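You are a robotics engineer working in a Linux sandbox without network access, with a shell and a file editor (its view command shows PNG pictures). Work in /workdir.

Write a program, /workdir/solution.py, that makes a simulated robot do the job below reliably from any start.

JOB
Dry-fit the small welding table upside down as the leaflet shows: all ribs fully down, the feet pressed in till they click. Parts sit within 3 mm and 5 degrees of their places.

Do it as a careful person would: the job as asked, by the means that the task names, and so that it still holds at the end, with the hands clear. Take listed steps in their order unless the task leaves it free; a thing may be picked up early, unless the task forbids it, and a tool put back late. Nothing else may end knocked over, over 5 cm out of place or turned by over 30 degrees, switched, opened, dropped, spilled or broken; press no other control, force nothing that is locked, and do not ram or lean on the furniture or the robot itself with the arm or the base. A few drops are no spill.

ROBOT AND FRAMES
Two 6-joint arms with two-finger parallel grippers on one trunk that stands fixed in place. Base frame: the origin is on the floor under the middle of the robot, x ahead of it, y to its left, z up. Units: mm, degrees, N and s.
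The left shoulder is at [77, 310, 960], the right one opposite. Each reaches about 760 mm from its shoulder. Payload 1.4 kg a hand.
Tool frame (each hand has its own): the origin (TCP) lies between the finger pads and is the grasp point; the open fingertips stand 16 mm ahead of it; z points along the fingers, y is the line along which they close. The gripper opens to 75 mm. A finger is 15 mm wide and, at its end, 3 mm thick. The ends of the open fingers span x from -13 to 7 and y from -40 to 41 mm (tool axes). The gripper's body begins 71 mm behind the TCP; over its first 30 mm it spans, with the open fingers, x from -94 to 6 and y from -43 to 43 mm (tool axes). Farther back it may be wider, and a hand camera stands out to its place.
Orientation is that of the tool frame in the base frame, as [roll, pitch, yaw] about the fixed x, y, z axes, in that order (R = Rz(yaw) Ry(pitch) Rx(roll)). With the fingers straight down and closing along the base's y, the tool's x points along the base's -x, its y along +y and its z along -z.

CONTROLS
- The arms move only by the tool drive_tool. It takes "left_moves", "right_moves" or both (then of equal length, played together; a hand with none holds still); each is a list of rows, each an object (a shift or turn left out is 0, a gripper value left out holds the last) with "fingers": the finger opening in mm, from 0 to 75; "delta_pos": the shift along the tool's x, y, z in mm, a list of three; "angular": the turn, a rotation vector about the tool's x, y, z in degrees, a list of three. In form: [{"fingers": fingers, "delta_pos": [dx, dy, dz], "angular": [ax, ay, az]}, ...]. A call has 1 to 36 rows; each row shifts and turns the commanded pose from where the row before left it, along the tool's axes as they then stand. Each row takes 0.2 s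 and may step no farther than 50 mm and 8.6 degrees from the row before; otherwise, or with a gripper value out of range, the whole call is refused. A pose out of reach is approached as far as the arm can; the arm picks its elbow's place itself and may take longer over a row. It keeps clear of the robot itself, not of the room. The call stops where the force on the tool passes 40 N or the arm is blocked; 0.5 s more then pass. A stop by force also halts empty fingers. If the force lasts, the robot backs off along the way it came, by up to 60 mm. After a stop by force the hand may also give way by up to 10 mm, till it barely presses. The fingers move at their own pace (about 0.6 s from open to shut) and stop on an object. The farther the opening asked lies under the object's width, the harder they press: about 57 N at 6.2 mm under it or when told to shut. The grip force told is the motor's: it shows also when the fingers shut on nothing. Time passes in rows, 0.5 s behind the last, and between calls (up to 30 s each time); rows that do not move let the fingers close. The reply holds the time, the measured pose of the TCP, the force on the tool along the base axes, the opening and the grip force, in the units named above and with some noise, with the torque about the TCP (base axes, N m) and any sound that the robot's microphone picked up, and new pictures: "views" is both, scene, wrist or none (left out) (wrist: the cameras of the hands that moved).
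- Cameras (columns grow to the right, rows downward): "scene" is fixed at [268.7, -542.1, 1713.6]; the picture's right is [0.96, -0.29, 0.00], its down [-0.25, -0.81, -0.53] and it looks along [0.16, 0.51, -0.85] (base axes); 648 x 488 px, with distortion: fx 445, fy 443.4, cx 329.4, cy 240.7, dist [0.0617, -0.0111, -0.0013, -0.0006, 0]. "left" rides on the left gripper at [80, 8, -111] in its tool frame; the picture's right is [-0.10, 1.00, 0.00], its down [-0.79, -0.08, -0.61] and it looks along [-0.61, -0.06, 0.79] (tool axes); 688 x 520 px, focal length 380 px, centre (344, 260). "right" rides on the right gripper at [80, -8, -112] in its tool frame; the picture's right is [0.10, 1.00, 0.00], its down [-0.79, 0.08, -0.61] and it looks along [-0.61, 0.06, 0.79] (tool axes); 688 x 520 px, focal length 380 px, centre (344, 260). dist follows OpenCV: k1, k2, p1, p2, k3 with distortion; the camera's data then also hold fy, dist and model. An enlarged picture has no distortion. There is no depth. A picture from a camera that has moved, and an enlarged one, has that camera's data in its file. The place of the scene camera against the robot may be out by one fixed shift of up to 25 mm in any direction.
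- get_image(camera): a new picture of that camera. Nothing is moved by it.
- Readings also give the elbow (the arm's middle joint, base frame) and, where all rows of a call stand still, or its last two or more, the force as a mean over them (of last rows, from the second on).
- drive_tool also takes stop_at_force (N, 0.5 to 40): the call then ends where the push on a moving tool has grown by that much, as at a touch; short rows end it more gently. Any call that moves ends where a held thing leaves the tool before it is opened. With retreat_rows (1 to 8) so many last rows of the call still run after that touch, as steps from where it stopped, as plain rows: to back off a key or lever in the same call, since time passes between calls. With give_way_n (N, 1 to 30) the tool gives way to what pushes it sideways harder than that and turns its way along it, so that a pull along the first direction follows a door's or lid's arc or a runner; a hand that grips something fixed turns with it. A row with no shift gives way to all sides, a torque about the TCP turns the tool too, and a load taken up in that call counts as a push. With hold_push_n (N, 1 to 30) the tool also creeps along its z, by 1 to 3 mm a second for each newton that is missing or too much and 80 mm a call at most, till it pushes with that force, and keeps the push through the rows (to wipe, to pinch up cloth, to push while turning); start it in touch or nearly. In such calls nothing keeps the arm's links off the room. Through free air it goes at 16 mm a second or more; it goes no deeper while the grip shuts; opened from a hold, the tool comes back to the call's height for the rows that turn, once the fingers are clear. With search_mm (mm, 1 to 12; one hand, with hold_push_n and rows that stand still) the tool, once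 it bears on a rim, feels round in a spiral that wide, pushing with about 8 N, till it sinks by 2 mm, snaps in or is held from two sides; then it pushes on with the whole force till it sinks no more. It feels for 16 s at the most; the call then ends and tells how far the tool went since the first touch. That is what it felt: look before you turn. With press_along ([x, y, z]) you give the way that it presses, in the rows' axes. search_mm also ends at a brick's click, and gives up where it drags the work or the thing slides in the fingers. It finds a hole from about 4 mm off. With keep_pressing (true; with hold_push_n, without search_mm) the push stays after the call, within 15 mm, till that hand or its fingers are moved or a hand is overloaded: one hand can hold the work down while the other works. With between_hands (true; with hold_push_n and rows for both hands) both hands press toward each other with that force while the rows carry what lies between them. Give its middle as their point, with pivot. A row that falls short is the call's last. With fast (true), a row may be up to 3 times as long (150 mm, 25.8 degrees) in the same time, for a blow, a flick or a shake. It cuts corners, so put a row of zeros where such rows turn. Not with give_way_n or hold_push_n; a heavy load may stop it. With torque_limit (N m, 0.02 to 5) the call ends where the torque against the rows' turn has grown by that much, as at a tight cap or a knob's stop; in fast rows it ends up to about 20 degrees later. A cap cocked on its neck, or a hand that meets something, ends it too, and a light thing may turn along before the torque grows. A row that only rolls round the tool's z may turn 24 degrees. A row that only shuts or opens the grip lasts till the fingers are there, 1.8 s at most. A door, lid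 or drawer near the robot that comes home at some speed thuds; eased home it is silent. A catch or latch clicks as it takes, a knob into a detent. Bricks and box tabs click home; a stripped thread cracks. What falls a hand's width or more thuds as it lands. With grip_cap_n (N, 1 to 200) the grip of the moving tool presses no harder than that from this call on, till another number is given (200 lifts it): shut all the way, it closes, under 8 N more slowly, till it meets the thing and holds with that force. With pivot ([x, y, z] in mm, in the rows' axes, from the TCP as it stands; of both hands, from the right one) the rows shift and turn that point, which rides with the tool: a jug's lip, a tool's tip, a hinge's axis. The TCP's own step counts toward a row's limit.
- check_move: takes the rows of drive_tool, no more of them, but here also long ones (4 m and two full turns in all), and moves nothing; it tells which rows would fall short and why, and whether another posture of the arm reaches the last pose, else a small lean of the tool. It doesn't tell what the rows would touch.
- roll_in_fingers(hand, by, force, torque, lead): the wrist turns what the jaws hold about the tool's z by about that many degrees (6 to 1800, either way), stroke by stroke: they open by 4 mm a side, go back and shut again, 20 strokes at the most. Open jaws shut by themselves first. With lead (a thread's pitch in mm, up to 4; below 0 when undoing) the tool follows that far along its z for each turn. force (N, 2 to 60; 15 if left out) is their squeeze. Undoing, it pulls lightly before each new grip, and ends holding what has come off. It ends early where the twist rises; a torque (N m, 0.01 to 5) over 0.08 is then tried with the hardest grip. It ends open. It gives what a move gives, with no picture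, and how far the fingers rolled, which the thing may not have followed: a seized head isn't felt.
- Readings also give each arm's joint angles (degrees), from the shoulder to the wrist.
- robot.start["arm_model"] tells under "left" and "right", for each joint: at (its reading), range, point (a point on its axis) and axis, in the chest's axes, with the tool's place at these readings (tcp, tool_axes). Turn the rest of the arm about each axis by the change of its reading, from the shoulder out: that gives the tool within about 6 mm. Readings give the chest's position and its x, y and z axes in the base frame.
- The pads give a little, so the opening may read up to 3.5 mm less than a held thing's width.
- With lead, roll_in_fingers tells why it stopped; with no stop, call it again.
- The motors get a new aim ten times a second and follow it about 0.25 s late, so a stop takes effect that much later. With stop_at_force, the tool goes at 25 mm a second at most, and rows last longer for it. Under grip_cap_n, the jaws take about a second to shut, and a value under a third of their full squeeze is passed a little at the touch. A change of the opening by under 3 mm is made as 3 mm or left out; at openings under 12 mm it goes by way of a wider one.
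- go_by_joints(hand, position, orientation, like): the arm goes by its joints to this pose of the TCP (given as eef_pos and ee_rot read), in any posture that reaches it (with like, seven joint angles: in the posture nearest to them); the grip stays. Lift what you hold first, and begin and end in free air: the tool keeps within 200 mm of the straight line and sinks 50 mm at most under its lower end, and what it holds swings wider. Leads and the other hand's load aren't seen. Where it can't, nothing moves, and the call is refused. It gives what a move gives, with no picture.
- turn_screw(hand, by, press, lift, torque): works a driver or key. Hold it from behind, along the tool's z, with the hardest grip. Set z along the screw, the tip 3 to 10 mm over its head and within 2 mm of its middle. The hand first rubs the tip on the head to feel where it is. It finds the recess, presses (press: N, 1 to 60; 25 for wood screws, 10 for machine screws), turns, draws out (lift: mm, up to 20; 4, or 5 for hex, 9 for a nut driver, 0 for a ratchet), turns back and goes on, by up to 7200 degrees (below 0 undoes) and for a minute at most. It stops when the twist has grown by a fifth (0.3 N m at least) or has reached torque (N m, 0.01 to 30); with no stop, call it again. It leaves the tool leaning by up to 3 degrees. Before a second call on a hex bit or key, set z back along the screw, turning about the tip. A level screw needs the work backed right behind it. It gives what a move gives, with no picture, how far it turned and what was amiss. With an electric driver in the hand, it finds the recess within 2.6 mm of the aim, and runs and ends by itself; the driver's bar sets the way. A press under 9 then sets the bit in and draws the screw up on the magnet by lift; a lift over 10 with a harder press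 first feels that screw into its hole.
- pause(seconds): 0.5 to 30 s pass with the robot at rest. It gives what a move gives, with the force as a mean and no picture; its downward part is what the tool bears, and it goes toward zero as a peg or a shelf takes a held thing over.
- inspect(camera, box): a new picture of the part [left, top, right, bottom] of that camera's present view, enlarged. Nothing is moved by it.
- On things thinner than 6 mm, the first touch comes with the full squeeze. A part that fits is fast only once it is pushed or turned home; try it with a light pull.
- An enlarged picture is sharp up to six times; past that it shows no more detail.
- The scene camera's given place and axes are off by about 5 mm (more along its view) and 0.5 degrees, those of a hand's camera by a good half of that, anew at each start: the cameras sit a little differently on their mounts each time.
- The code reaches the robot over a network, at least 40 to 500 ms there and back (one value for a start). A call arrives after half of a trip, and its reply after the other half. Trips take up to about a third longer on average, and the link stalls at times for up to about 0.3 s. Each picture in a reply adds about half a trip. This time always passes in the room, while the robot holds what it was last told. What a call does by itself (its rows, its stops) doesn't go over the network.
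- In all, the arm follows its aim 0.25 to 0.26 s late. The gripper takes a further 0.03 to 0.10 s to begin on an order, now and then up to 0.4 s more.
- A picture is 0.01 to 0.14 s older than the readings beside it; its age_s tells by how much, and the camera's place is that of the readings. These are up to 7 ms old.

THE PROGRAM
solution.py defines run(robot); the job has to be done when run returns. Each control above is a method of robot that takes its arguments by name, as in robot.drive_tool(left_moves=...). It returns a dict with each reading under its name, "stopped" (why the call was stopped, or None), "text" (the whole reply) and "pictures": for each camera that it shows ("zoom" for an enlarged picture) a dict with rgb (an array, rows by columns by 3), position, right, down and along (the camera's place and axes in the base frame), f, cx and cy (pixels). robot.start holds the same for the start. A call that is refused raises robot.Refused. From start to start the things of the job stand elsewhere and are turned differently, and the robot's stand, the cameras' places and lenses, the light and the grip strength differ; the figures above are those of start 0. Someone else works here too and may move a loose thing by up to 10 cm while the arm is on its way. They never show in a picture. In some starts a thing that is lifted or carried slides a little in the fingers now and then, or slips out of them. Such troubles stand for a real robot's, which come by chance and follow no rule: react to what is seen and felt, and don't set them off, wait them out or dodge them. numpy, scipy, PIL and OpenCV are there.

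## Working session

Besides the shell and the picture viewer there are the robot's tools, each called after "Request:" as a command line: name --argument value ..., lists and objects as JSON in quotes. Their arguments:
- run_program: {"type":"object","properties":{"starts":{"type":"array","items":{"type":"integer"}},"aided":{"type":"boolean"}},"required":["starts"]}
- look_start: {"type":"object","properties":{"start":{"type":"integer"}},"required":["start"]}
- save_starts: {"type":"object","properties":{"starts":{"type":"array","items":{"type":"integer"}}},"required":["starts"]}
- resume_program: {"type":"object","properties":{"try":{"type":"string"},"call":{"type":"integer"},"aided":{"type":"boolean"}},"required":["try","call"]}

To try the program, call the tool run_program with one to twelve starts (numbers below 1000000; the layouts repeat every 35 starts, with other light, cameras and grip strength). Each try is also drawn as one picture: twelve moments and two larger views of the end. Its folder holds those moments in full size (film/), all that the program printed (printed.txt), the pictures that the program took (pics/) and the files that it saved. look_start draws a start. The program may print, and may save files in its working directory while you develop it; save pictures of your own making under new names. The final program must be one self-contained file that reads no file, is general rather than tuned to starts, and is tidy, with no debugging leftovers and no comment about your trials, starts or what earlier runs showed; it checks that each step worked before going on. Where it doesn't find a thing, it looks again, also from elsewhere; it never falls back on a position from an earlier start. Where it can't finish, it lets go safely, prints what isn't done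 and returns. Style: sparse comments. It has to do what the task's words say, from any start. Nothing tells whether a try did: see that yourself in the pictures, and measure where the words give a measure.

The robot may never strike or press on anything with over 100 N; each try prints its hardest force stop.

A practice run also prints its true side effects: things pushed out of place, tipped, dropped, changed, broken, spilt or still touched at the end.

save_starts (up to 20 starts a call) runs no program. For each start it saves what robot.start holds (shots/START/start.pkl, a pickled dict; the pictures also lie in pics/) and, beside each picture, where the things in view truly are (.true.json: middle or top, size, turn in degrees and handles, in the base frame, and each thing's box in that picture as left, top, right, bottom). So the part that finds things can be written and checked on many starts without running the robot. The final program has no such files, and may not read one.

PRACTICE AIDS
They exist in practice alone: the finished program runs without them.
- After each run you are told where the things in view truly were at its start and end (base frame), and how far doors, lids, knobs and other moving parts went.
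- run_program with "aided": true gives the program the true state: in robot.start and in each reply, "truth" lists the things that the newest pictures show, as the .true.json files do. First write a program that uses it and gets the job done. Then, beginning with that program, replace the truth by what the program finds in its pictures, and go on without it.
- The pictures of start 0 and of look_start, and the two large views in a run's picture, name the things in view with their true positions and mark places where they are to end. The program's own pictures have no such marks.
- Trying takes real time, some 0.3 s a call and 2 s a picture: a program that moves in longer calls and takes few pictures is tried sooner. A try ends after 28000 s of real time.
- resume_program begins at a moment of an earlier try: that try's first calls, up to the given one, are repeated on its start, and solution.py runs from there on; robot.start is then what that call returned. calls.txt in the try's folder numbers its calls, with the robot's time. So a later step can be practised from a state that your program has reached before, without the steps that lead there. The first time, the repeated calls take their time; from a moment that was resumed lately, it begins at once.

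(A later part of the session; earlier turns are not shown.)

```bash
cd /workdir && cat src/job.py
```

```text
SURVEY = [(330, 130, -35, 12), (400, 200, -100, 10), (190, 60, -10, 0), (300, -20, 35, 12), (430, 250, 0, 28),
          (450, 480, -60, 15), (320, 330, 0, 15), (300, 300, 75, 5), (200, 520, -10, 10), (150, 330, 0, 0)]
BENCH_GRID = Grid((130, -700), (898, 700), 2.0)


def level(T):
    return frame(T[:3, 3], (0, 0, yaw_of(T)))


class Job:
    def __init__(self, robot):
        self.robot, self.scene = robot, Scene()
        self.arms = [Arm(robot, hand) for hand in ('left', 'right')]
        self.busy, self.retried, self.placed_at, self.setbacks = None, None, np.eye(4), 0

    # Moving about

    def other(self, arm):
        return self.arms[arm is self.arms[0]]

    @staticmethod
    def parking(arm):
        return down((270, arm.side * 430, 1005), 0, 10)

    def reach(self, arm, T, fingers=None, settle=False):
        """Takes the tool to a pose if there is a free way."""
        held = arm.held and (arm.held.shape, arm.held.T)
        way = route(arm, Space(self.scene.parts(), self.other(arm).balls()), arm.joints_for(T), max(arm.gap, fingers or 0), held)
        note('go', arm.hand, way and len(way[0]), way and way[1].min())
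        if way and not arm.travel(*way, fingers, settle):
            raise Trouble('the arm was stopped on its way')
        return bool(way)

    def park(self, arm):
        """The other arm may have to go first."""
        for each in (arm, self.other(arm), arm):
            if self.reach(each, self.parking(each), None if each.held else 0) and each is arm:
                return
        raise Trouble('no free way')

    def go(self, arm, T, fingers=None, settle=False):
        if not self.reach(arm, T, fingers, settle):
            self.park(self.other(arm))
            if not self.reach(arm, T, fingers, settle):
                raise Trouble('no free way')

    def make_room(self, arm, poses):
        """Parks the other arm if it is at work, or near any of these tool poses."""
        other, poses = self.other(arm), np.array(poses)
        balls = arm_balls(arm, arm.aim(poses), poses, 50, arm.held and (arm.held.shape, arm.held.T))
        if other is self.busy or Space([], other.balls()).clearance(*balls, 0).min() < 25:
            self.park(other)
        self.busy = arm

    def watch(self, holder, pose):
        """Has the other arm look from the side at the place that a held part is going to."""
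        arm = self.other(holder)
        centre, view = self.scene.plate.T[:3, 3], arm.sample
        poses = np.array([down(centre + rotm((0, 0, arm.side * bearing)) @ (away, 0, up), arm.side * bearing + 180 + aside, lean)
                          for bearing in range(70, 151, 16) for away in (260, 310) for up in (190, 240)
                          for aside in (-30, 0, 30) for lean in (0, 15, 30)])
        poses = np.vstack([poses[arm.room(arm.aim(poses)) > 8], arm.tool.T[None]])
        free = np.ones(len(poses), bool)
        for T in (holder.tool.T, pose @ inv(holder.held.T)):
            space = Space(self.scene.parts(), arm_balls(holder, holder.aim(T), T, 50, (holder.held.shape, holder.held.T)))
            free &= space.around(arm, arm.aim(poses), poses, 0) > 30
        cameras = poses @ arm.mount
        points = [apply(pose, hull_balls(holder.held.shape)[::4, :3]) + z * UP for z in (0, 70)]
        points = np.vstack(points + [apply(self.scene.plate.T, SHAPES['plate'].pieces[::8, :3])])
        seen = view.shows(view.pixels(apply(np.linalg.inv(cameras), points)), 12).mean(1)
        ray = pose[:3, 3] - cameras[:, :3, 3]
        side_on = np.abs(ray @ pose[:3, 1]) / np.linalg.norm(ray, axis=1) * KINDS[holder.held.kind].rib
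        score = np.where(free, 3 * seen + side_on - np.linalg.norm(ray, axis=1) / 600, -9)
        score[-1] += 0.25
        for i in np.argsort(-score)[:4]:
            note('watch', score[i], seen[i], side_on[i], poses[i, :3, 3])
            if i == len(poses) - 1 or free[i] and self.reach(arm, poses[i], 0, settle=True):
                break

    # Seeing

    @staticmethod
    def outlook(arm, x, y, yaw, lean):
        """A tool pose high over the bench that has the camera as near above a place as the arm can bring it."""
        T = down((0, 0, 980), yaw, lean)
        T[:2, 3] = (x, y) - apply(T, arm.mount[:3, 3])[:2]
        while arm.room(arm.aim(T)) < 4:
            T[:2, 3] += 0.02 * (arm.base[:2] + (200, 0) - T[:2, 3])
        return T

    def tour(self, arm, shift=0):
        """Pictures of one arm's side of the bench, the first of them with open fingers."""
        arm.grip(75)
        shots = [(arm.picture(), arm.tool.reading, arm.gap)]
        for x, y, yaw, lean in SURVEY:
            arm.swing(self.outlook(arm, x + shift, arm.side * (y + shift), arm.side * (yaw - shift / 2), lean), 0)
            shots.append((arm.picture(), arm.tool.reading, arm.gap))
        arm.swing(self.parking(arm))
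        return shots

    def survey(self, shift):
        views = []
        for arm in self.arms:
            arm.swing(self.parking(arm))
        for arm in self.arms:
            shots = self.tour(arm, shift)
            shut = {**shots[1][0], 'rgb': np.median([s[0]['rgb'] for s in shots[1:6]], 0).astype(np.uint8)}
            arm.mount = true_mount(arm.mount, [(shut, 0), (shots[0][0], 75)])
            views += [arm.view(shot) for shot in shots]
            arm.sample = views[-1]
        if not self.scene.calibrate(views):
            raise Trouble('the plate was not found')
        self.scene.furnish(views)
        for kind, way in KINDS.items():
            self.scene.gather(views, kind, BENCH_GRID, way.rests[:1])
        self.scene.add_racks()
        for arm in self.arms:
            arm.expect(arm.tool, *arm.tool.reading)

    def look_again(self, shift):
        """Finds the plate anew and, with both hands free, the loose parts too."""
        scene, free = self.scene, [arm for arm in self.arms if not arm.held]
        for arm in self.arms:
            self.park(arm)
        views = [arm.view(shot) for arm in free for shot in self.tour(arm, shift)]
        if not scene.find_plate(views):
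            raise Trouble('the plate was not found')
        for arm in free:
            scene.learn_from([v for v in views if v.arm is arm], scene.plate)
            arm.expect(arm.tool, *arm.tool.reading)
        if len(free) == 2:
            note('before', [(p.kind, p.T[:3, 3].round().tolist()) for p in scene.loose])
            scene.loose = []
            for kind, way in KINDS.items():
                scene.gather(views, kind, BENCH_GRID, way.rests)
            note('after', [(p.kind, p.T[:3, 3].round().tolist()) for p in scene.loose])
            scene.add_racks()

    def spot(self, arm, part):
        """Finds a loose part anew from close by."""
        T = part.T
        part.expect(T, KINDS[part.kind].doubt(T, 2))
        sets = fit([arm.view()], [part], [part], self.scene.parts())
        share, count = agreement(sets)
        note('spot', part.kind, share, count, agreement(sets, least=0.65)[0], twist(inv(T) @ part.T), sets)
        if share < 0.6 or count < 8 or agreement(sets, least=0.65)[0] < 0.2:
            part.T = T
            raise Trouble('a part is not where it was')

    def sight_plate(self, arm, view, doubt=0.5):
        """Fits the hand and the plate, with all that is on it, to each other."""
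        scene, plate = self.scene, self.scene.plate
        before, reading = plate.T, arm.tool.reading
        for shift in (doubt, 4 * doubt + 2):
            plate.expect(before, spread(shift, shift, 0.01, 0.002, 0.002, shift / 3))
            arm.expect(arm.tool, *reading)
            sets = fit([view], [plate] + scene.fitted, [arm.tool, plate], self.screens())
            share, count = agreement(sets)
            note('plate', share, count, surprise(arm.tool), twist(inv(arm.tool.T0) @ arm.tool.T), twist(inv(before) @ plate.T)[[0, 1, 5]], sets)
            if share > 0.62 and count > 20 and surprise(arm.tool) < 60:
                arm.learn(arm.tool)
                return True
        plate.T = before
        arm.expect(arm.tool, *reading)
        return False

    def screens(self):
        return self.scene.parts() + [a.held for a in self.arms if a.held]

    def sight_held(self, arm, views):
        """Finds how the held part lies in the fingers; it may have slid."""
        part = arm.held
        T, cov = part.T, part.post + spread(0.6, 0.2, 0.6, 0.3, 0.6, 0.2)
        tries = []
        for slid in (0, 1):
            part.expect(T, cov + slid * spread(6, 0.3, 6, 0.5, 7, 0.5))
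            sets = fit(views, [part], [part], self.screens())
            share, count = agreement(sets)
            note('held', part.kind, share, count, twist(inv(T) @ part.T), np.sqrt(np.diag(part.post)), sets)
            tries.append((share * (count > 4) - 0.05 * slid, part.T, part.post))
            if share > 0.85 and count > 4:
                break
        share, *found = max(tries, key=lambda t: t[0])
        part.expect(*(found if share > 0.6 else (T, cov)))
        return share > 0.6

    def sight(self, arm, pressed=False):
        """Finds the hand and what it holds against the plate, with the other hand's camera too."""
        scene, other = self.scene, self.other(arm)
        views = [arm.view(), other.view()]
        views[1].cover(*arm_balls(arm, arm.q, arm.tool.T, arm.gap))
        aside = self.sight_plate(other, views[1])
        if pressed:
            arm.tool.expect(arm.tool.T, arm.tool.cov + spread(2, 2, 2, 0.5, 0.5, 0.5))
            sets = fit(views[:1], [scene.plate] + scene.fitted, [arm.tool], self.screens())
            note('pressed', agreement(sets), twist(inv(arm.tool.T0) @ arm.tool.T), sets)
        elif not self.sight_plate(arm, views[0]) and not aside:
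            return False
        return self.sight_held(arm, views[:1 + aside])

    # Sliding the plate

    def grip_plate(self, arm, grasp, gap):
        """Sets the fingertips into two holes and pinches the web between them."""
        plate, tips = self.scene.plate, (1, 0, 13)
        for _ in range(4):
            arm.hold_still(shifted(plate.T @ grasp, 9 * UP), tips)
            self.sight_plate(arm, arm.view())
            T = plate.T @ grasp
            arm.hold_still(shifted(T, 7 * UP), tips, 0.6)
            arm.line(T, step=2, settle=True)
            note('in holes', twist(inv(plate.T) @ arm.tool.T @ inv(grasp)))
            if (apply(arm.tool.T, tips) - apply(T, tips))[2] > 1.3:
                arm.bear(np.array([T] * 17), tips, circling(17, 2) - 2 * UP, 0, 0.8)
                note('circled', twist(inv(plate.T) @ arm.tool.T @ inv(grasp)))
            arm.bear(np.array([T] * 3), tips, -2 * UP)
            arm.grip(20)
            note('web', arm.gap, twist(inv(plate.T) @ arm.tool.T @ inv(grasp)))
            if gap - 16 < arm.gap < gap - 2:
                return
            arm.grip(gap - 3)
            arm.line(shifted(T, 15 * UP), step=3)
            arm.grip(gap)
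        arm.line(shifted(T, 40 * UP))
        raise Trouble('the fingers missed the holes')

    def slide(self, arm, grasp, gap, target):
        plate = self.scene.plate
        self.make_room(arm, [plate.T @ grasp, target @ grasp])
        self.go(arm, shifted(plate.T @ grasp, 40 * UP), gap, settle=True)
        if not self.sight_plate(arm, arm.view()):
            raise Trouble('the plate is not where it was')
        self.grip_plate(arm, grasp, gap)
        force, torque, tips = np.array([0, 0, -2.0]), 0.0, (1, 0, 13)
        for _ in range(45):
            left = twist(inv(plate.T) @ target)
            size = max(np.linalg.norm(left[:2]), 3 * abs(left[5]))
            if size < 6:
                break
            poses = between(plate.T, target, np.linspace(0, min(12 / size, 1), 4)[1:]) @ grasp
            arm.bear(poses, tips, force, torque)
            now = level(arm.tool.T @ inv(grasp))
            plate.T = shifted(now, (plate.T[2, 3] - now[2, 3]) * UP)
            force[:2] += 0.12 * (apply(poses[-1], tips) - apply(arm.tool.T, tips))[:2]
            force[:2] *= min(1, 22 / np.linalg.norm(force[:2]))
            torque = np.clip(torque + 0.08 * yaw_of(poses[-1] @ inv(arm.tool.T)), -2, 2)
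            note('drag', twist(inv(plate.T) @ target)[[0, 1, 5]], force, torque, twist(inv(plate.T) @ arm.tool.T @ inv(grasp))[2:5], arm.gap)
        arm.bear(np.array([plate.T @ grasp] * 4), tips, force * np.linspace(1, 0, 4)[:, None], 0, 1)
        arm.grip(gap)
        arm.line(shifted(plate.T @ grasp, 40 * UP), step=4, settle=True)
        if not self.sight_plate(arm, arm.view(), 3):
            raise Trouble('the plate is not where it was')

    # Picking and placing

    def pick(self, hop):
        arm, part, way = hop.arm, hop.part, KINDS[hop.part.kind]
        part.T = hop.source
        back = frame((0, 0, -APPROACH))
        self.make_room(arm, [part.T @ hop.grasp] + [hop.target @ hop.grasp] * (not hop.final))
        self.go(arm, part.T @ hop.grasp @ back, way.opening, settle=True)
        self.spot(arm, part)
        if way.rib:
            part.T = level(part.T)
        T = part.T @ hop.grasp
        arm.hold_still(T @ back, within=2)
        arm.line(T, step=5, settle=True)
        note('at grasp', twist(inv(part.T) @ arm.tool.T @ inv(hop.grasp)))
        arm.grip(0)
        note('gripped', arm.gap, twist(inv(part.T) @ arm.tool.T @ inv(hop.grasp)))
        if not max(way.width - 5, 1) < arm.gap < way.width + 3:
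            arm.grip(way.opening)
            arm.line(T @ back)
            raise Trouble('the grip missed')
        slip = twist(hop.grasp @ inv(arm.tool.T) @ part.T)
        self.scene.loose.remove(part)
        part.parent = arm.tool
        part.expect(inv(hop.grasp) @ frame(slip[:3] * (1, 0, 1), slip[3:] * (0, 1, 0)), spread(1.2, 0.6, 1.0, 0.7, 1.2, 0.6 if way.rib else 2))
        arm.held, arm.load = part, way.weight
        arm.line(shifted(T, way.lift * UP), step=5)

    def release(self, arm, pose):
        part, way = arm.held, KINDS[arm.held.kind]
        T = pose @ inv(part.T)
        part.T, part.parent, arm.held, arm.load = pose, None, None, 0.0
        arm.line(T, settle=True)
        note('letting go', twist(inv(T) @ arm.tool.T))
        arm.grip(way.opening)
        arm.line(T @ frame((0, 0, -APPROACH)), step=6, settle=True)
        return part

    def set_down(self, arm, pose):
        seat = Seat(arm, Node(np.eye(4)), pose)
        self.go(arm, seat.tool(25), settle=True)
        self.sight_held(arm, [arm.view()])
        seat.land()
        self.scene.loose.append(self.release(arm, level(arm.held.world)))

    def insert(self, arm, place):
        part, plate, way = arm.held, self.scene.plate, KINDS[arm.held.kind]
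        seat, arm.clicked = Seat(arm, plate, place), False
        self.make_room(arm, [seat.tool(0), seat.tool(way.hover + 20)])
        self.go(arm, seat.tool(way.hover + 20), settle=True)
        self.watch(arm, seat.pose(0))
        if not self.sight(arm):
            raise Trouble('the part or the plate is out of sight')
        for attempt in range(4):
            seat.poise(1.5)
            self.sight(arm)
            seat.poise(0.8)
            seat.enter()
            seat.lower(5 if part.kind == 'foot' else 2.5)
            self.sight(arm, pressed=True)
            note('seen', seat.offset())
            if seat.offset()[2] < (7 if part.kind == 'foot' else 2.6):
                break
            seat.back_out()
        else:
            raise Trouble('it does not go in')
        if part.kind == 'foot' and not seat.press():
            seat.back_out()
            raise Trouble('it does not click')
        self.release(arm, seat.pose(0))
        part.T, part.parent = place, plate
        self.scene.fitted.append(part)
        self.check(arm, part)

    def check(self, arm, newest):
        """Looks whether the parts on the plate sit in their places; one that does not counts as loose again."""
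        scene, other = self.scene, self.other(arm)
        views = [arm.view(), other.view()]
        views[1].cover(*arm.balls())
        views = [view for view in views if self.sight_plate(view.arm, view)]
        if not views:
            raise Trouble('the plate is out of sight')
        sets = [Edges(view, scene.fitted, scene.parts()) for view in views]
        for edges in sets:
            edges.search(6, 4)
        for part in [p for p in scene.fitted if p.kind == newest.kind != 'foot']:
            share, count = agreement(sets, [part])
            if part is newest or share < 0.65 and count > 15:
                place = part.T
                part.expect(place, spread(0.4, 0.4, 2, 0.6, 0.6, 0.4) + leaning(5) * (part.kind == 'long'))
                seen = fit(views, [part], [part], scene.parts())
                off, (share, count) = twist(inv(place) @ part.T), agreement(seen)
                note('check', part.kind, part is newest, share, count, off, seen)
                if share > 0.6 and np.abs(off[:3]).max() < 2.4 and np.abs(off[3:]).max() < 3.5 or count < 8:
                    part.T = place
                    continue
                scene.fitted.remove(part)
                part.T, part.parent = part.world, None
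                scene.loose.append(part)
                if share <= 0.6:
                    raise Trouble('a part has left its place')

    # The job

    def open_places(self):
        """The places that are still empty, in the leaflet's order and within each step from far to near."""
        plate, fitted = self.scene.plate, self.scene.fitted
        return [(kind, place) for kind, slots in STEPS
                for place in sorted((KINDS[kind].places[i] for i in slots), key=lambda T: -(plate.T @ T)[0, 3] if plate else 0)
                if not any(np.allclose(p.T[:3, 3], place[:3, 3], atol=3) for p in fitted)]

    def bring_plate(self):
        """Slides the plate to where all its places are in reach, with any leg or foot in its way set aside first."""
        scene = self.scene
        plan = plan_slide(scene, self.arms)
        for part in in_the_way(scene, plan[-1]) if plan else ():
            swept = [Part('plate', T) for T in between(scene.plate.T, plan[-1], (0.5, 1))]
            scene.fixed += swept
            hop = hop_aside(scene, self.arms, part)
            del scene.fixed[-2:]
            if hop is None:
                raise Trouble('a part is in the way')
            note('ASIDE', part.kind, hop.source[:3, 3], hop.target[:3, 3])
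            self.pick(hop)
            self.set_down(hop.arm, hop.target)
        if plan:
            self.slide(*plan)
        self.placed_at = scene.plate.T

    def advance(self, kind, place):
        scene = self.scene
        checkpoint(self)
        for arm in self.arms:
            if arm.held:
                return self.finish_with(arm, kind, place)
        parts = [p for p in scene.loose if p.kind == kind]
        if not parts or not scene.fitted and len(scene.loose) < 18 and self.setbacks < 2:
            raise Trouble('a part was not found')
        if not scene.fitted and np.linalg.norm(scene.plate.T - self.placed_at) > 8:
            return self.bring_plate()
        hop = next_hop(scene, self.arms, parts, scene.plate.T @ place)
        if hop is None:
            raise Trouble('a part or its place is out of reach')
        note('HOP', kind, hop.arm.hand, hop.final, hop.cost, hop.source[:3, 3], hop.target[:3, 3], twist(hop.grasp @ FLIP)[[0, 4]])
        turned = inv(scene.plate.T) @ hop.target
        self.pick(hop)
        if hop.final:
            self.insert(hop.arm, turned)
        else:
            self.set_down(hop.arm, hop.target)

    def finish_with(self, arm, kind, place):
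        """After a setback, the held part gets one more try at its place, or else is set down."""
        part, way, scene = arm.held, KINDS[arm.held.kind], self.scene
        cost, turn = usable([arm], way, (scene.plate.T @ place)[None], Space(scene.parts()), way.hover, inv(part.T)[None])
        if part.kind == kind and part is not self.retried and np.isfinite(cost).all():
            self.retried = part
            return self.insert(arm, place @ way.turns[turn.item()])
        station = station_for(scene, arm)
        if station is None:
            raise Trouble('there is no room to set a part down')
        self.set_down(arm, station)

    def assemble(self):
        doubtful = False
        while self.setbacks < 20:
            try:
                shift = (0, -25, 25)[self.setbacks % 3]
                if self.scene.plate is None:
                    self.survey(shift)
                elif doubtful:
                    self.look_again(shift)
                doubtful = False
                if not self.open_places():
                    break
                self.advance(*self.open_places()[0])
            except Trouble as trouble:
                note('TROUBLE', repr(trouble), traceback.format_exc().count('File'))
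                checkpoint(self)
                if isinstance(trouble, Lost) or self.setbacks > 3: raise
                self.setbacks, doubtful = self.setbacks + 1, True
        for arm in self.arms:
            self.park(arm)


def run(robot):
    Job(robot).assemble()
```

```bash
cd /workdir && cat src/arm.py
```

```text
class Trouble(Exception):
    pass


class Lost(Trouble):
    """The held part has left the fingers."""


class Arm(Model):
    STIFFNESS = np.array([75, 75, 75, 10, 10, 10.0])
    FRICTION = np.array([0.3, 0.8, 0.6, 0.5, 0.4, 0.4])
    SHAKE = FRICTION * (1, 1, -1, 1, 1, 1)

    def __init__(self, robot, hand):
        super().__init__(robot.start, hand)
        self.robot, self.hand, self.side = robot, hand, 1 if hand == 'left' else -1
        self.mount = inv(read_pose(robot.start, hand)) @ camera_pose(robot.start['pictures'][hand])
        self.tool, self.held, self.load, self.clicked = Node(np.eye(4)), None, 0.0, False
        self.q, self.slack, self.effort = self.solve(read_pose(robot.start, hand)), *np.zeros((2, 6))
        self.read(robot.start)
        self.sync()

    def read(self, reply, shaken=False):
        q = self.solve(read_pose(reply, self.hand))
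        self.slack, self.q = np.clip(self.slack + (q - self.q) / 0.3, -1, 1) * (not shaken), q
        self.gap = reply[self.hand + '_finger_gap']
        self.clicked |= 'snap' in reply['text'] or 'click' in reply['text']
        self.expect(self.tool, q, self.gravity(q) - self.effort, self.slack)

    def sync(self):
        """Sets the commanded pose to the measured one, after a call that did not run to its end."""
        q = np.clip(self.q + self.spring(self.carrying(self.q)), self.LOW + 1, self.HIGH - 1)
        for lift in (0, 4, 12):
            T = shifted(self.fk(q), (0, 0, lift))
            position, angles = T[:3, 3].round(1), Rot.from_matrix(T[:3, :3]).as_euler('xyz', degrees=True).round(1)
            try:
                reply = self.robot.go_by_joints(hand=self.hand, position=position.tolist(), orientation=angles.tolist())
            except self.robot.Refused:
                continue
            self.command = frame(position, Rot.from_euler('xyz', angles, degrees=True).as_rotvec(degrees=True))
            break
        else:
            self.command, reply = self.fk(self.q), self.robot.pause(seconds=0.5)
        self.effort = self.carrying(self.q)
        self.read(reply)

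    def exerting(self, q, point, force, twist=0.0):
        """The joint torques (N m) that exert a force at a point of the tool frame, and a torque about the vertical."""
        J = self.jacobian(q, apply(self.fk(q), point))
        force = np.asarray(force, float) @ self.ends(self.theta)[0][:3, :3]
        return (J[..., :3] * force[..., None, :]).sum(-1) / 1000 + J[..., 5] * twist

    def carrying(self, q):
        middle = apply(self.held.T, self.held.shape.hull.mean(0)) if self.held else np.zeros(3)
        return self.exerting(q, middle, (0, 0, self.load))

    def spring(self, effort):
        return np.degrees(effort / self.STIFFNESS)

    def joints_for(self, T, extra=0.0):
        q = self.aim(T)
        return self.aim(T, self.gravity(q) - self.carrying(q) - extra)

    def rows_to(self, q):
        """Rows from the commanded pose to these joints. The robot rounds each row; what is lost goes into the next."""
        D = inv(self.command) @ self.fk(q)
        count = 1 + int(max(np.linalg.norm(D[:3, 3]) / 42, np.linalg.norm(rotv(D)) / 7.5))
        for T in self.fk(np.linspace(self.solve(self.command), q, count + 1)[1:]):
            step = twist(inv(self.command) @ T)
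            shift, turn = step[:3].round(1), step[3:].round(2)
            self.command = self.command @ frame(shift, turn)
            yield {'delta_pos': shift.tolist(), 'angular': turn.tolist()}

    def play(self, qs, extra=0.0, fingers=None, nudge=0.0, shaken=False):
        """Takes the arm through joint readings, one a row. The soft joints get a lead for the load and the extra torques."""
        efforts = self.carrying(qs) + extra
        rows = [row for q in np.clip(qs + self.spring(efforts) + nudge, self.LOW + 0.5, self.HIGH - 0.5) for row in self.rows_to(q)]
        if fingers is not None:
            rows[0]['fingers'] = fingers
        for i in range(0, len(rows), 36):
            reply = self.robot.drive_tool(**{self.hand + '_moves': rows[i:i + 36]})
            stopped = reply['stopped'] or 'out of reach' in reply['text']
            if stopped:
                break
        self.effort = efforts[-1]
        self.read(reply, shaken)
        if self.held and self.gap < 0.8:
            part, self.held, self.load = self.held, None, 0.0
            self.sync()
            raise Lost(part)
        if stopped:
            self.sync()
        return not stopped

    def glide(self, qs, extra=0.0, fingers=None, settle=False):
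        """Plays a path with a lead for the joints' friction, or ends it in a fading shake that takes the friction out."""
        heading = np.diff(np.vstack([self.q, qs]), axis=0) * self.LEVER
        nudge = 0.8 * self.FRICTION * np.tanh(heading / (0.05 * np.linalg.norm(heading, axis=1, keepdims=True) + 0.1))
        if settle:
            shake = np.r_[np.linspace(1.7, 0.3, 14) * (-1) ** np.arange(14), 0]
            qs, nudge = np.vstack([qs, np.tile(qs[-1], (15, 1))]), np.vstack([nudge, shake[:, None] * self.SHAKE])
        return self.play(qs, extra, fingers, nudge, settle)

    def line(self, T, step=6.0, **options):
        """Moves the tool straight to its true pose T."""
        d = twist(inv(self.tool.T) @ T)
        count = 1 + int(max(np.linalg.norm(d[:3]), 3 * np.linalg.norm(d[3:])) / step)
        return self.glide(self.joints_for(between(self.tool.T, T, np.linspace(0, 1, count + 1)[1:])), **options)

    def swing(self, T, fingers=None):
        """Moves by the joints, for use high over the bench."""
        return self.travel(np.linspace(self.q, self.joints_for(T), 30), np.full(30, 40.0), fingers)

    def bear(self, poses, point, forces, twist=0.0, shake=0.0):
        """Goes through tool poses while exerting forces at a point of the tool frame; shaking takes the joints' friction out."""
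        extra = self.exerting(self.aim(poses), point, forces, twist)
        shake = shake * (-1) ** np.arange(len(poses)) * np.minimum(np.arange(len(poses))[::-1] / 3, 1)
        return self.play(self.joints_for(poses, extra), extra, None, shake[:, None] * self.SHAKE, shake.any())

    def travel(self, qs, clearance, fingers=None, settle=False):
        """Follows a planned way, slowly at its ends and where it is narrow."""
        along = np.r_[0, np.cumsum(np.linalg.norm(np.diff(qs, axis=0) * self.LEVER, axis=1))]
        limit = np.clip(clearance * 1.3, 8, 34 if self.held else 46)
        limit[[0, -1]] = 6
        pace = np.sqrt((limit ** 2 + 16 * np.abs(along[:, None] - along)).min(1))
        rows = np.r_[0, np.cumsum(np.diff(along) * 2 / (pace[1:] + pace[:-1]))]
        at = np.linspace(0, rows[-1], 2 + int(rows[-1]))[1:]
        return self.glide(np.array([np.interp(at, rows, q) for q in qs.T]).T, fingers=fingers, settle=settle)

    def hold_still(self, T, point=(0, 0, 0), within=0.9):
        """Brings a point of the tool frame to rest where the pose T has it."""
        for _ in range(3):
            self.line(T, settle=True)
            note('  still', apply(self.tool.T, point) - apply(T, point), (self.q - self.joints_for(T)) * 10)
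            if np.linalg.norm((apply(self.tool.T, point) - apply(T, point)) * (1, 1, 0.3)) < within:
                break

    def bear_down(self, force):
        rows = {self.hand + '_moves': [{}] * 25}
        self.read(self.robot.drive_tool(**rows, hold_push_n=force, press_along=(-self.tool.T[2, :3]).tolist()))
        self.sync()

    def grip(self, opening):
        for _ in range(2):
            reply = self.robot.drive_tool(**{self.hand + '_moves': [{'fingers': opening}, {}]})
            if not reply['stopped']:
                break
        self.read(reply)

    def picture(self):
        return self.robot.get_image(camera=self.hand)['pictures'][self.hand]

    def view(self, shot=None):
        """A new picture, tied to the hand, or the view of a shot (picture, readings, opening) with a pose of its own."""
        if shot:
            view = View(shot[0], self.expect(Node(np.eye(4)), *shot[1]), self.mount, shot[2])
        else:
            view = View(self.picture(), self.expect(self.tool, *self.tool.reading), self.mount, self.gap)
        view.arm = self
        return view

    def balls(self):
        held = self.held and (self.held.shape, self.held.T)
        return arm_balls(self, self.q, self.tool.T, self.gap, held)


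def circling(count, force):
    """Level forces that go round in eight rows, swelling and fading."""
    angle = np.arange(count) * np.pi / 4
    return np.c_[np.cos(angle), np.sin(angle), 0 * angle] * force * np.abs(np.sin(np.linspace(0, np.pi, count)))[:, None] ** 0.5


class Seat:
    """Leads a held part into its place on a base."""

    def __init__(self, arm, base, place):
        self.arm, self.base, self.way = arm, base, KINDS[arm.held.kind]
        self.end = frame(-self.way.height * UP)
        self.place = place @ self.end

    def pose(self, height, short=0.0, lean=0.0, wiggle=0.0):
        """The part with its lower end that high, short of its place and leaning by shares of the usual, and turned."""
        return self.base.T @ self.place @ frame(height * UP - short * self.way.short, lean * self.way.tilt + wiggle * UP) @ inv(self.end)

    def tool(self, *pose):
        return self.pose(*pose) @ inv(self.arm.held.T)

    def offset(self):
        """Where the part's lower end is against its place, and how it is turned."""
        return twist(inv(self.base.T @ self.place) @ self.arm.held.world @ self.end)

    def push(self, poses, forces, shake=1.0):
        tip = (self.arm.held.T @ self.end)[:3, 3]
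        return self.arm.bear(np.array([self.tool(*pose) for pose in poses]), tip, forces @ self.pose(0)[:3, :3].T, 0, shake)

    def poise(self, within):
        self.arm.hold_still(self.tool(self.way.depth + 4, 1, 1), (self.arm.held.T @ self.end)[:3, 3], within)
        note('poised', self.offset())

    def land(self):
        self.arm.hold_still(self.tool(6), (self.arm.held.T @ self.end)[:3, 3], 2)
        self.push([(z,) for z in (4, 2, 0, -1, -2, -2, -2, -2)], -np.outer([0, 0, 0, 0, 0.5, 1, 1.5, 1.5], UP), 0.8)
        note('set down', self.offset())

    def enter(self):
        """A tilted part is set on the rim short of its place, pushed till its low edge meets the far side, and righted."""
        depth, short = self.way.depth, self.way.short
        if not short.any():
            self.push([(depth + z,) for z in (2, 1, 0, -1, -2, -3, -4, -6, -8, -10, -10)], np.zeros(3), 0.7)
            note('landed', self.offset())
            return
        self.push([(depth + z, 1, 1) for z in (3, 2, 1, 0, -1, -1, -1, -1, -1)], -np.outer([0] * 5 + [0.5, 1.5, 2.5, 3], UP), 0.7)
        note('landed', self.offset())
        side = np.sign(short)
        self.push([(depth - 1, 0, 1, self.way.rib * np.sin(k * np.pi / 3)) for k in range(14)], np.outer(np.minimum(np.arange(1, 15) / 9, 1) * 2.6, side) - 3 * UP)
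        note('pushed', self.offset())
        top = min(self.offset()[2], depth - 2)
        self.push([(max(top - 3 * k, 0), 0, 1 - k) for k in np.minimum(np.arange(13) / 6, 1)], np.outer(np.maximum(np.linspace(2.6, -1.3, 13), 0), side) - 2.5 * UP)
        note('upright', self.offset())

    def lower(self, enough):
        """Lets the part down, and works it round where it sticks."""
        height, stuck = self.offset()[2], 0
        while height > enough and stuck < 3:
            if stuck:
                self.push([(max(height - 5, 0), 0, 0, np.sin(k * 1.2)) for k in range(17)], circling(17, 1.5 + stuck) - 3 * UP)
            else:
                self.push([(max(height - 3 * k, -1),) for k in range(1, 6)], -3 * UP)
            before, height = height, self.offset()[2]
            stuck = stuck + 1 if before - height < 2 else 0
            note('lowered', self.offset())

    def back_out(self):
        height = self.offset()[2]
        self.push([(z,) for z in np.linspace(height, self.way.depth + 4, 4 + max(int((self.way.depth - height) / 4), 0))], np.zeros(3))

    def press(self):
        """Presses harder and harder, till just past the click."""
        arm, force = self.arm, 2
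        for force in range(6, 27, 4):
            last = arm.clicked
            going = self.push([(0,)] * 4, -force * UP, 0)
            note('press', force, self.offset(), arm.clicked)
            if last or not going:
                break
        if going:
            self.push([(0,)] * 5, -np.outer(np.linspace(force, 0, 5), UP), 0)
        if not arm.clicked:
            arm.bear_down(30)
        return arm.clicked
```

```bash
cd /workdir && cat src/kin.py src/shapes.py src/model.py
```

```text
from functools import lru_cache

import numpy as np
import cv2
from scipy.fft import fft2, ifft2
from scipy.linalg import block_diag
from scipy.sparse.csgraph import dijkstra
from scipy.spatial import cKDTree
from scipy.spatial.distance import cdist
from scipy.spatial.transform import Rotation as Rot


def rotm(w):
    return cv2.Rodrigues(np.radians(np.asarray(w, float)))[0]


def rotv(R):
    return Rot.from_matrix(R[:3, :3]).as_rotvec(degrees=True)


def frame(p=(0, 0, 0), w=(0, 0, 0)):
    T = np.eye(4)
    T[:3, :3] = rotm(w)
    T[:3, 3] = p
    return T


def spin(axis, angle):
    """Turns about x, y or z, for one angle or a stack of them."""
    a, i, j = np.radians(angle), (axis + 1) % 3, (axis + 2) % 3
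    T = np.tile(np.eye(4), np.shape(a) + (1, 1))
    T[..., i, i] = T[..., j, j] = np.cos(a)
    T[..., j, i], T[..., i, j] = np.sin(a), -np.sin(a)
    return T


def inv(T):
    U = np.eye(4)
    U[:3, :3] = T[:3, :3].T
    U[:3, 3] = -T[:3, :3].T @ T[:3, 3]
    return U


def apply(T, P):
    P = np.asarray(P, float)
    return P @ T[..., :3, :3].swapaxes(-1, -2) + (T[..., :3, 3] if P.ndim == 1 or T.ndim == 2 else T[..., None, :3, 3])


def shifted(T, d):
    U = T.copy()
    U[..., :3, 3] += d
    return U


FLIP = np.diag([-1.0, 1.0, -1.0, 1.0])
UP = np.array([0, 0, 1.0])


def down(p, yaw=0.0, lean=0.0):
    """Fingers down; the camera looks toward the heading yaw, and lean raises the fingers that way."""
    return frame(p, (0, 0, yaw)) @ frame(w=(0, -lean, 0)) @ FLIP


class Chain:
    """Joints: azimuth, shoulder, elbow, wrist pitch, wrist side tilt, roll."""
    UPPER, FORE, BEND, WRIST = 264.0, 252.24, 13.76, 74.0
    TOOL = np.array([44.0, 0.0, 166.5])
    LOW = np.array([-140, -88, 22, -88, -88, -118.0])
    HIGH = np.array([140, 118, 175, 88, 88, 118.0])
    LEVER = np.array([7.5, 7.5, 6, 4, 3.6, 2.2])

    def __init__(self, start, hand):
        point = np.array(start['arm_model'][hand]['point']) + np.round(start['chest position'])
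        self.base = np.array([point[0, 0], point[0, 1], point[1, 2]])

    def joints(self, q):
        """Shoulder, elbow, pitch joint and wrist centre."""
        a = np.radians(np.cumsum(q[..., 1:4], -1) - [0, self.BEND, 0])
        L, zero = np.array([self.UPPER, self.FORE, self.WRIST]), np.zeros_like(a[..., :1])
        r = np.cumsum(np.concatenate([zero + 20, L * np.sin(a)], -1), -1)
        z = np.cumsum(np.concatenate([zero, L * np.cos(a)], -1), -1)
        az = np.radians(q[..., :1])
        return self.base + np.stack([r * np.cos(az), r * np.sin(az), z], -1)

    def wrist(self, q):
        return spin(2, q[..., 0]) @ spin(1, q[..., 1:4].sum(-1)) @ spin(0, q[..., 4])

    def fk(self, q):
        T = self.wrist(q) @ spin(2, q[..., 5])
        T[..., :3, 3] = self.joints(q)[..., 3, :] + T[..., :3, :3] @ self.TOOL
        return T

    def jacobian(self, q, point):
        """For each joint, a point's shift (mm) and turn per radian."""
        J, W, side = self.joints(q), self.wrist(q), spin(2, q[..., 0])[..., :3, 1]
        axes = np.stack([side * 0 + (0, 0, 1), side, side, side, W[..., :3, 0], W[..., :3, 2]], -2)
        on = np.concatenate([J[..., :1, :] * 0 + self.base, J, J[..., 3:, :]], -2)
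        return np.concatenate([np.cross(axes, point[..., None, :] - on), axes], -1)

    def solve(self, T):
        """Joints for a pose or a stack of poses; out of reach, the elbow's angle goes on falling."""
        R = T[..., :3, :3]
        W = T[..., :3, 3] - R @ self.TOOL - self.base
        az = np.arctan2(W[..., 1], W[..., 0])
        c, s = np.cos(az)[..., None], np.sin(az)[..., None]
        out, side = c * R[..., 0, :] + s * R[..., 1, :], c * R[..., 1, :] - s * R[..., 0, :]
        pitch = np.arctan2(out[..., 2], R[..., 2, 2]) % (2 * np.pi)
        tilt = -np.arcsin(np.clip(side[..., 2], -1, 1))
        roll = np.arctan2(side[..., 0], side[..., 1])
        r = np.hypot(W[..., 0], W[..., 1]) - 20 - self.WRIST * np.sin(pitch)
        z = W[..., 2] - self.WRIST * np.cos(pitch)
        k = (r * r + z * z - self.UPPER ** 2 - self.FORE ** 2) / (2 * self.UPPER * self.FORE)
        bend = np.arccos(np.clip(k, -1, 1))
        q1 = np.arctan2(r, z) - np.arctan2(self.FORE * np.sin(bend), self.UPPER + self.FORE * np.cos(bend))
        q2 = bend + np.radians(self.BEND)
        return np.degrees(np.stack([az, q1, q2 - np.maximum(k - 1, 0), pitch - q1 - q2, tilt, roll], -1))

    def room(self, q):
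        return np.minimum(q - self.LOW, self.HIGH - q).min(-1)


def read_pose(r, hand):
    T = np.eye(4)
    T[:3, :3] = Rot.from_euler('xyz', r[hand + '_ee_rot'], degrees=True).as_matrix()
    T[:3, 3] = r[hand + '_eef_pos']
    return T


BENCH = 740.0
LONG_Y = (-85.0, -49.25, 49.25, 85.0)
CROSS_X = (-135.0, -99.25, -33.0, 33.0, 99.25, 135.0)


class Shape:
    """Short pieces of a part's sharp edges, with their two faces' normals, and boxes that fill it."""

    def __init__(self, boxes):
        self.boxes = np.array(boxes, float).reshape(-1, 2, 3)
        self.hull = np.array([self.boxes[:, 0].min(0), self.boxes[:, 1].max(0)])
        self.pieces = np.zeros((0, 13))

    def edge(self, a, b, n1, n2, convex=True, step=5.0):
        n = max(1, round(np.linalg.norm(b - a) / step))
        rows = [np.r_[a + (b - a) * (i + 0.5) / n, (b - a) / n, n1, n2, convex] for i in range(n)]
        self.pieces = np.vstack([self.pieces, rows])

    def prism(self, outline, low, high, axes=np.eye(3), caps=(1, -1), sides=True):
        u, v, w = np.asarray(axes, float)
        P = [x * u + y * v for x, y in outline]
        N = [np.cross(b - a, w) / np.linalg.norm(b - a) for a, b in zip(P, P[1:] + P[:1])]
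        for i, (a, b) in enumerate(zip(P, P[1:] + P[:1])):
            for cap in caps:
                h = w * (high if cap > 0 else low)
                self.edge(a + h, b + h, N[i], cap * w)
            if sides and N[i] @ N[i - 1] < 0.8:
                self.edge(a + w * low, a + w * high, N[i - 1], N[i], np.cross(N[i - 1], N[i]) @ w > 0)
        return self


def rect(w, h, x=0.0, y=0.0):
    return [(x + a * w / 2, y + b * h / 2) for a, b in ((-1, -1), (1, -1), (1, 1), (-1, 1))]


def plate_shape():
    s = Shape([[(-150, -100, -6), (150, 100, 0)]]).prism(rect(300, 200), -6, 0, caps=(1,), sides=False)
    for x in (-66, 66):
        for y in LONG_Y:
            s.prism(rect(30.3, 5.3, x, y)[::-1], -6, 0, caps=(1,), sides=False)
    for x in (-66, 0, 66):
        for y in (-25, 25):
            ring = [(x + 8.0 * np.cos(a), y - 8.0 * np.sin(a)) for a in np.radians(range(0, 360, 30))]
            s.prism(ring, -6, 0, caps=(1,), sides=False)
    return s


def rib_shape(half, notches, up):
    """Origin in the middle of the top edge; the notches open upward (with tabs below) or downward."""
    z, d = (0, -1) if up else (-44, 1)
    cut = [(x + a, z + d * b) for x in notches for a, b in ((-4.3, 0), (-2.8, 3), (-2.8, 22.4), (2.8, 22.4), (2.8, 3), (4.3, 0))]
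    tabs = [(x + a, -44 - b) for x in (-66, 66) for a, b in ((-15, 0), (-15, 3.5), (-13.5, 5.4), (13.5, 5.4), (15, 3.5), (15, 0))]
    lower, upper = (tabs, cut) if up else (cut, [])
    outline = [(-half, -44), *lower, (half, -44), (half, 0), *upper[::-1], (-half, 0)]
    ends = [-half, *[x + a for x in notches for a in (-4, 4)], half]
    boxes = [[(a, -2.5, -44), (b, 2.5, 0)] for a, b in zip(ends[::2], ends[1::2])]
    boxes.append([(-half, -2.5, -44 if up else -21.5), (half, 2.5, -22.5 if up else 0)])
    if up:
        boxes += [[(x - 14, -2.5, -49), (x + 14, 2.5, -40)] for x in (-66, 66)]
    return Shape(boxes).prism(outline, -2.5, 2.5, [(1, 0, 0), (0, 0, 1), (0, -1, 0)])


def leg_shape():
    s = Shape([[(-15, -15, -120), (15, 15, 0)]]).prism(rect(30, 30), -120, 0)
    return s.prism(rect(26, 26)[::-1], -120, 0, caps=(1,), sides=False)


def foot_shape():
    s = Shape([[(-14.8, -14.8, -11.7), (14.8, 14.8, 0)], [(-12.5, -12.5, -24), (12.5, 12.5, -9)]])
    return s.prism(rect(29.6, 29.6), -11.7, -0.2).prism(rect(25, 25), -24, -12, caps=(-1,))


def rack_shape(bar, half):
    return Shape([[(-bar - 11, -half, 0), (bar + 11, half, 8)]] + [[(x - 10, -half, 0), (x + 10, half, 26)] for x in (-bar, bar)])


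SHAPES = {'plate': plate_shape(), 'long': rib_shape(145, CROSS_X, True), 'cross': rib_shape(95, LONG_Y, False),
          'leg': leg_shape(), 'foot': foot_shape(), 'long rack': rack_shape(79, 72), 'cross rack': rack_shape(69, 108),
          'leaflet': Shape([[(0, -210, -150), (297, 210, 0)]]).prism(rect(297, 420, 148.5), -3, 0, caps=(1,), sides=False),
          'stand': Shape([[(-200, -440, 600), (170, 440, 868)], [(-55, -55, 600), (55, 55, 1800)],
                          [(20, 250, 600), (135, 370, 1010)], [(20, -370, 600), (135, -250, 1010)]])}


def finger_outline(gap):
    s, front = Shape([[(0, 0, 0), (0, 0, 0)]]), np.array([1.0, 0, 0])
    for side in (-1, 1):
        P = [np.array([8.0, side * (gap / 2 + y), z]) for y, z in ((0, 10.6), (1.6, 9.6), (6.3, -16.4), (21, -51.4))]
        for a, b in zip(P, P[1:]):
            s.edge(a, b, front, front, step=2.5)
    return s


def camera_pose(picture):
    return frame(picture['position'], rotv(np.c_[picture['right'], picture['down'], picture['along']]))


def true_mount(mount, shots):
    """The camera's place on the gripper, from the fingers' outline in some (picture, opening) pairs."""
    fingers = Node(np.eye(4), spread(3.5, 3, 3.5, 0.3, 0.3, 0.3))
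    for picture, gap in shots:
        view, part = View(picture, Node(np.eye(4)), mount, gap), Part('fingers', np.eye(4), None, fingers, finger_outline(gap))
        view.clear[:] = True
        before = fingers.T, fingers.post
        good = fit([view], [part], [fingers], [])[0].match()[0] > 0.7
        fingers.expect(*((fingers.T, fingers.post) if good else before))
    return inv(fingers.T) @ mount


class Model(Chain):
    """Where the tool truly is at given joint readings.

    Parameters: joint offsets (6), base pose (6), tool pose (6), sag per N m (4), half the backlash (3).
    """
    MEAN = np.array([0, 0.2, -0.15, 0.6, 0, 0, 0, 0, -2.6, 0, -0.8, 0, -0.7, 0, -0.5, 0, 0, 0, 0.03, 0.11, 0.54, 1.4, 0.13, 0.1, 0.05])
    SIGMA = np.array([1.2, 0.3, 0.3, 2, 2, 2.5, 20, 16, 1.5, 0.25, 0.3, 2, 0.6, 0.6, 0.8, 0.2, 0.2, 0.2, 0.03, 0.06, 0.25, 0.3, 0.04, 0.04, 0.04])
    DRIFT = np.array([0.08, 0.08, 0.08, 0.12, 0.12, 0.12] + [0] * 6 + [0.3] * 3 + [0] * 10)
    PLAY = spread(0.25, 0.25, 0.25, 0.06, 0.06, 0.06)
    USUAL = np.array([0, 8, 5.5, 0.3, 0, 0])

    def __init__(self, start, hand):
        super().__init__(start, hand)
        self.theta, self.P, self.learnt_at = self.MEAN.copy(), np.diag(self.SIGMA ** 2), None

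    def gravity(self, q):
        """The joint torques (N m) of the arm's own weight."""
        J = self.joints(q)
        weights = ((12, J[..., :2, :].mean(-2), 2), (10, J[..., 1:3, :].mean(-2), 3), (6, J[..., 2, :], 3),
                   (10, apply(self.fk(q), (-44, 0, -110)), 6))
        return sum(-w / 1000 * self.jacobian(q, p)[..., 2] * (np.arange(6) < n) for w, p, n in weights)

    def bend(self, theta, torque, slack):
        return theta[:6] + np.r_[0, theta[18:22], 0] * torque - np.r_[theta[22], 0, 0, 0, theta[23:]] * slack

    def ends(self, theta):
        return frame(self.base + theta[6:9], theta[9:12]) @ frame(-self.base), frame(theta[12:15], theta[15:18])

    def pose(self, q, torque=None, slack=0.0, theta=None):
        theta = self.theta if theta is None else theta
        B, E = self.ends(theta)
        return B @ self.fk(q + self.bend(theta, self.gravity(q) if torque is None else torque, slack)) @ E

    def aim(self, T, torque=USUAL, slack=0.0):
        """The joint readings at which the tool is truly at T."""
        B, E = self.ends(self.theta)
        return self.solve(inv(B) @ T @ inv(E)) - self.bend(self.theta, torque, slack)

    def loosened(self, q):
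        moved = 0.0 if self.learnt_at is None else min(0.15 + np.linalg.norm(q - self.learnt_at) / 40, 1.0)
        return self.P + np.diag(self.DRIFT ** 2) * moved

    def expect(self, node, q, torque, slack):
        T = self.pose(q, torque, slack)
        H = np.array([twist(inv(T) @ self.pose(q, torque, slack, self.theta + d / 100)) for d in np.eye(len(self.theta))]).T * 100
        node.expect(T, H @ self.loosened(q) @ H.T + self.PLAY)
        node.reading, node.H = (q, torque, slack), H
        return node

    def learn(self, node):
        """Carries what a fit found for a node made by expect over to the parameters."""
        q = node.reading[0]
        P = self.loosened(q)
        K = P @ node.H.T @ np.linalg.inv(node.cov)
        self.theta = self.theta + K @ twist(inv(node.T0) @ node.T)
        self.P, self.learnt_at = P - K @ (node.cov - node.post) @ K.T, q
```

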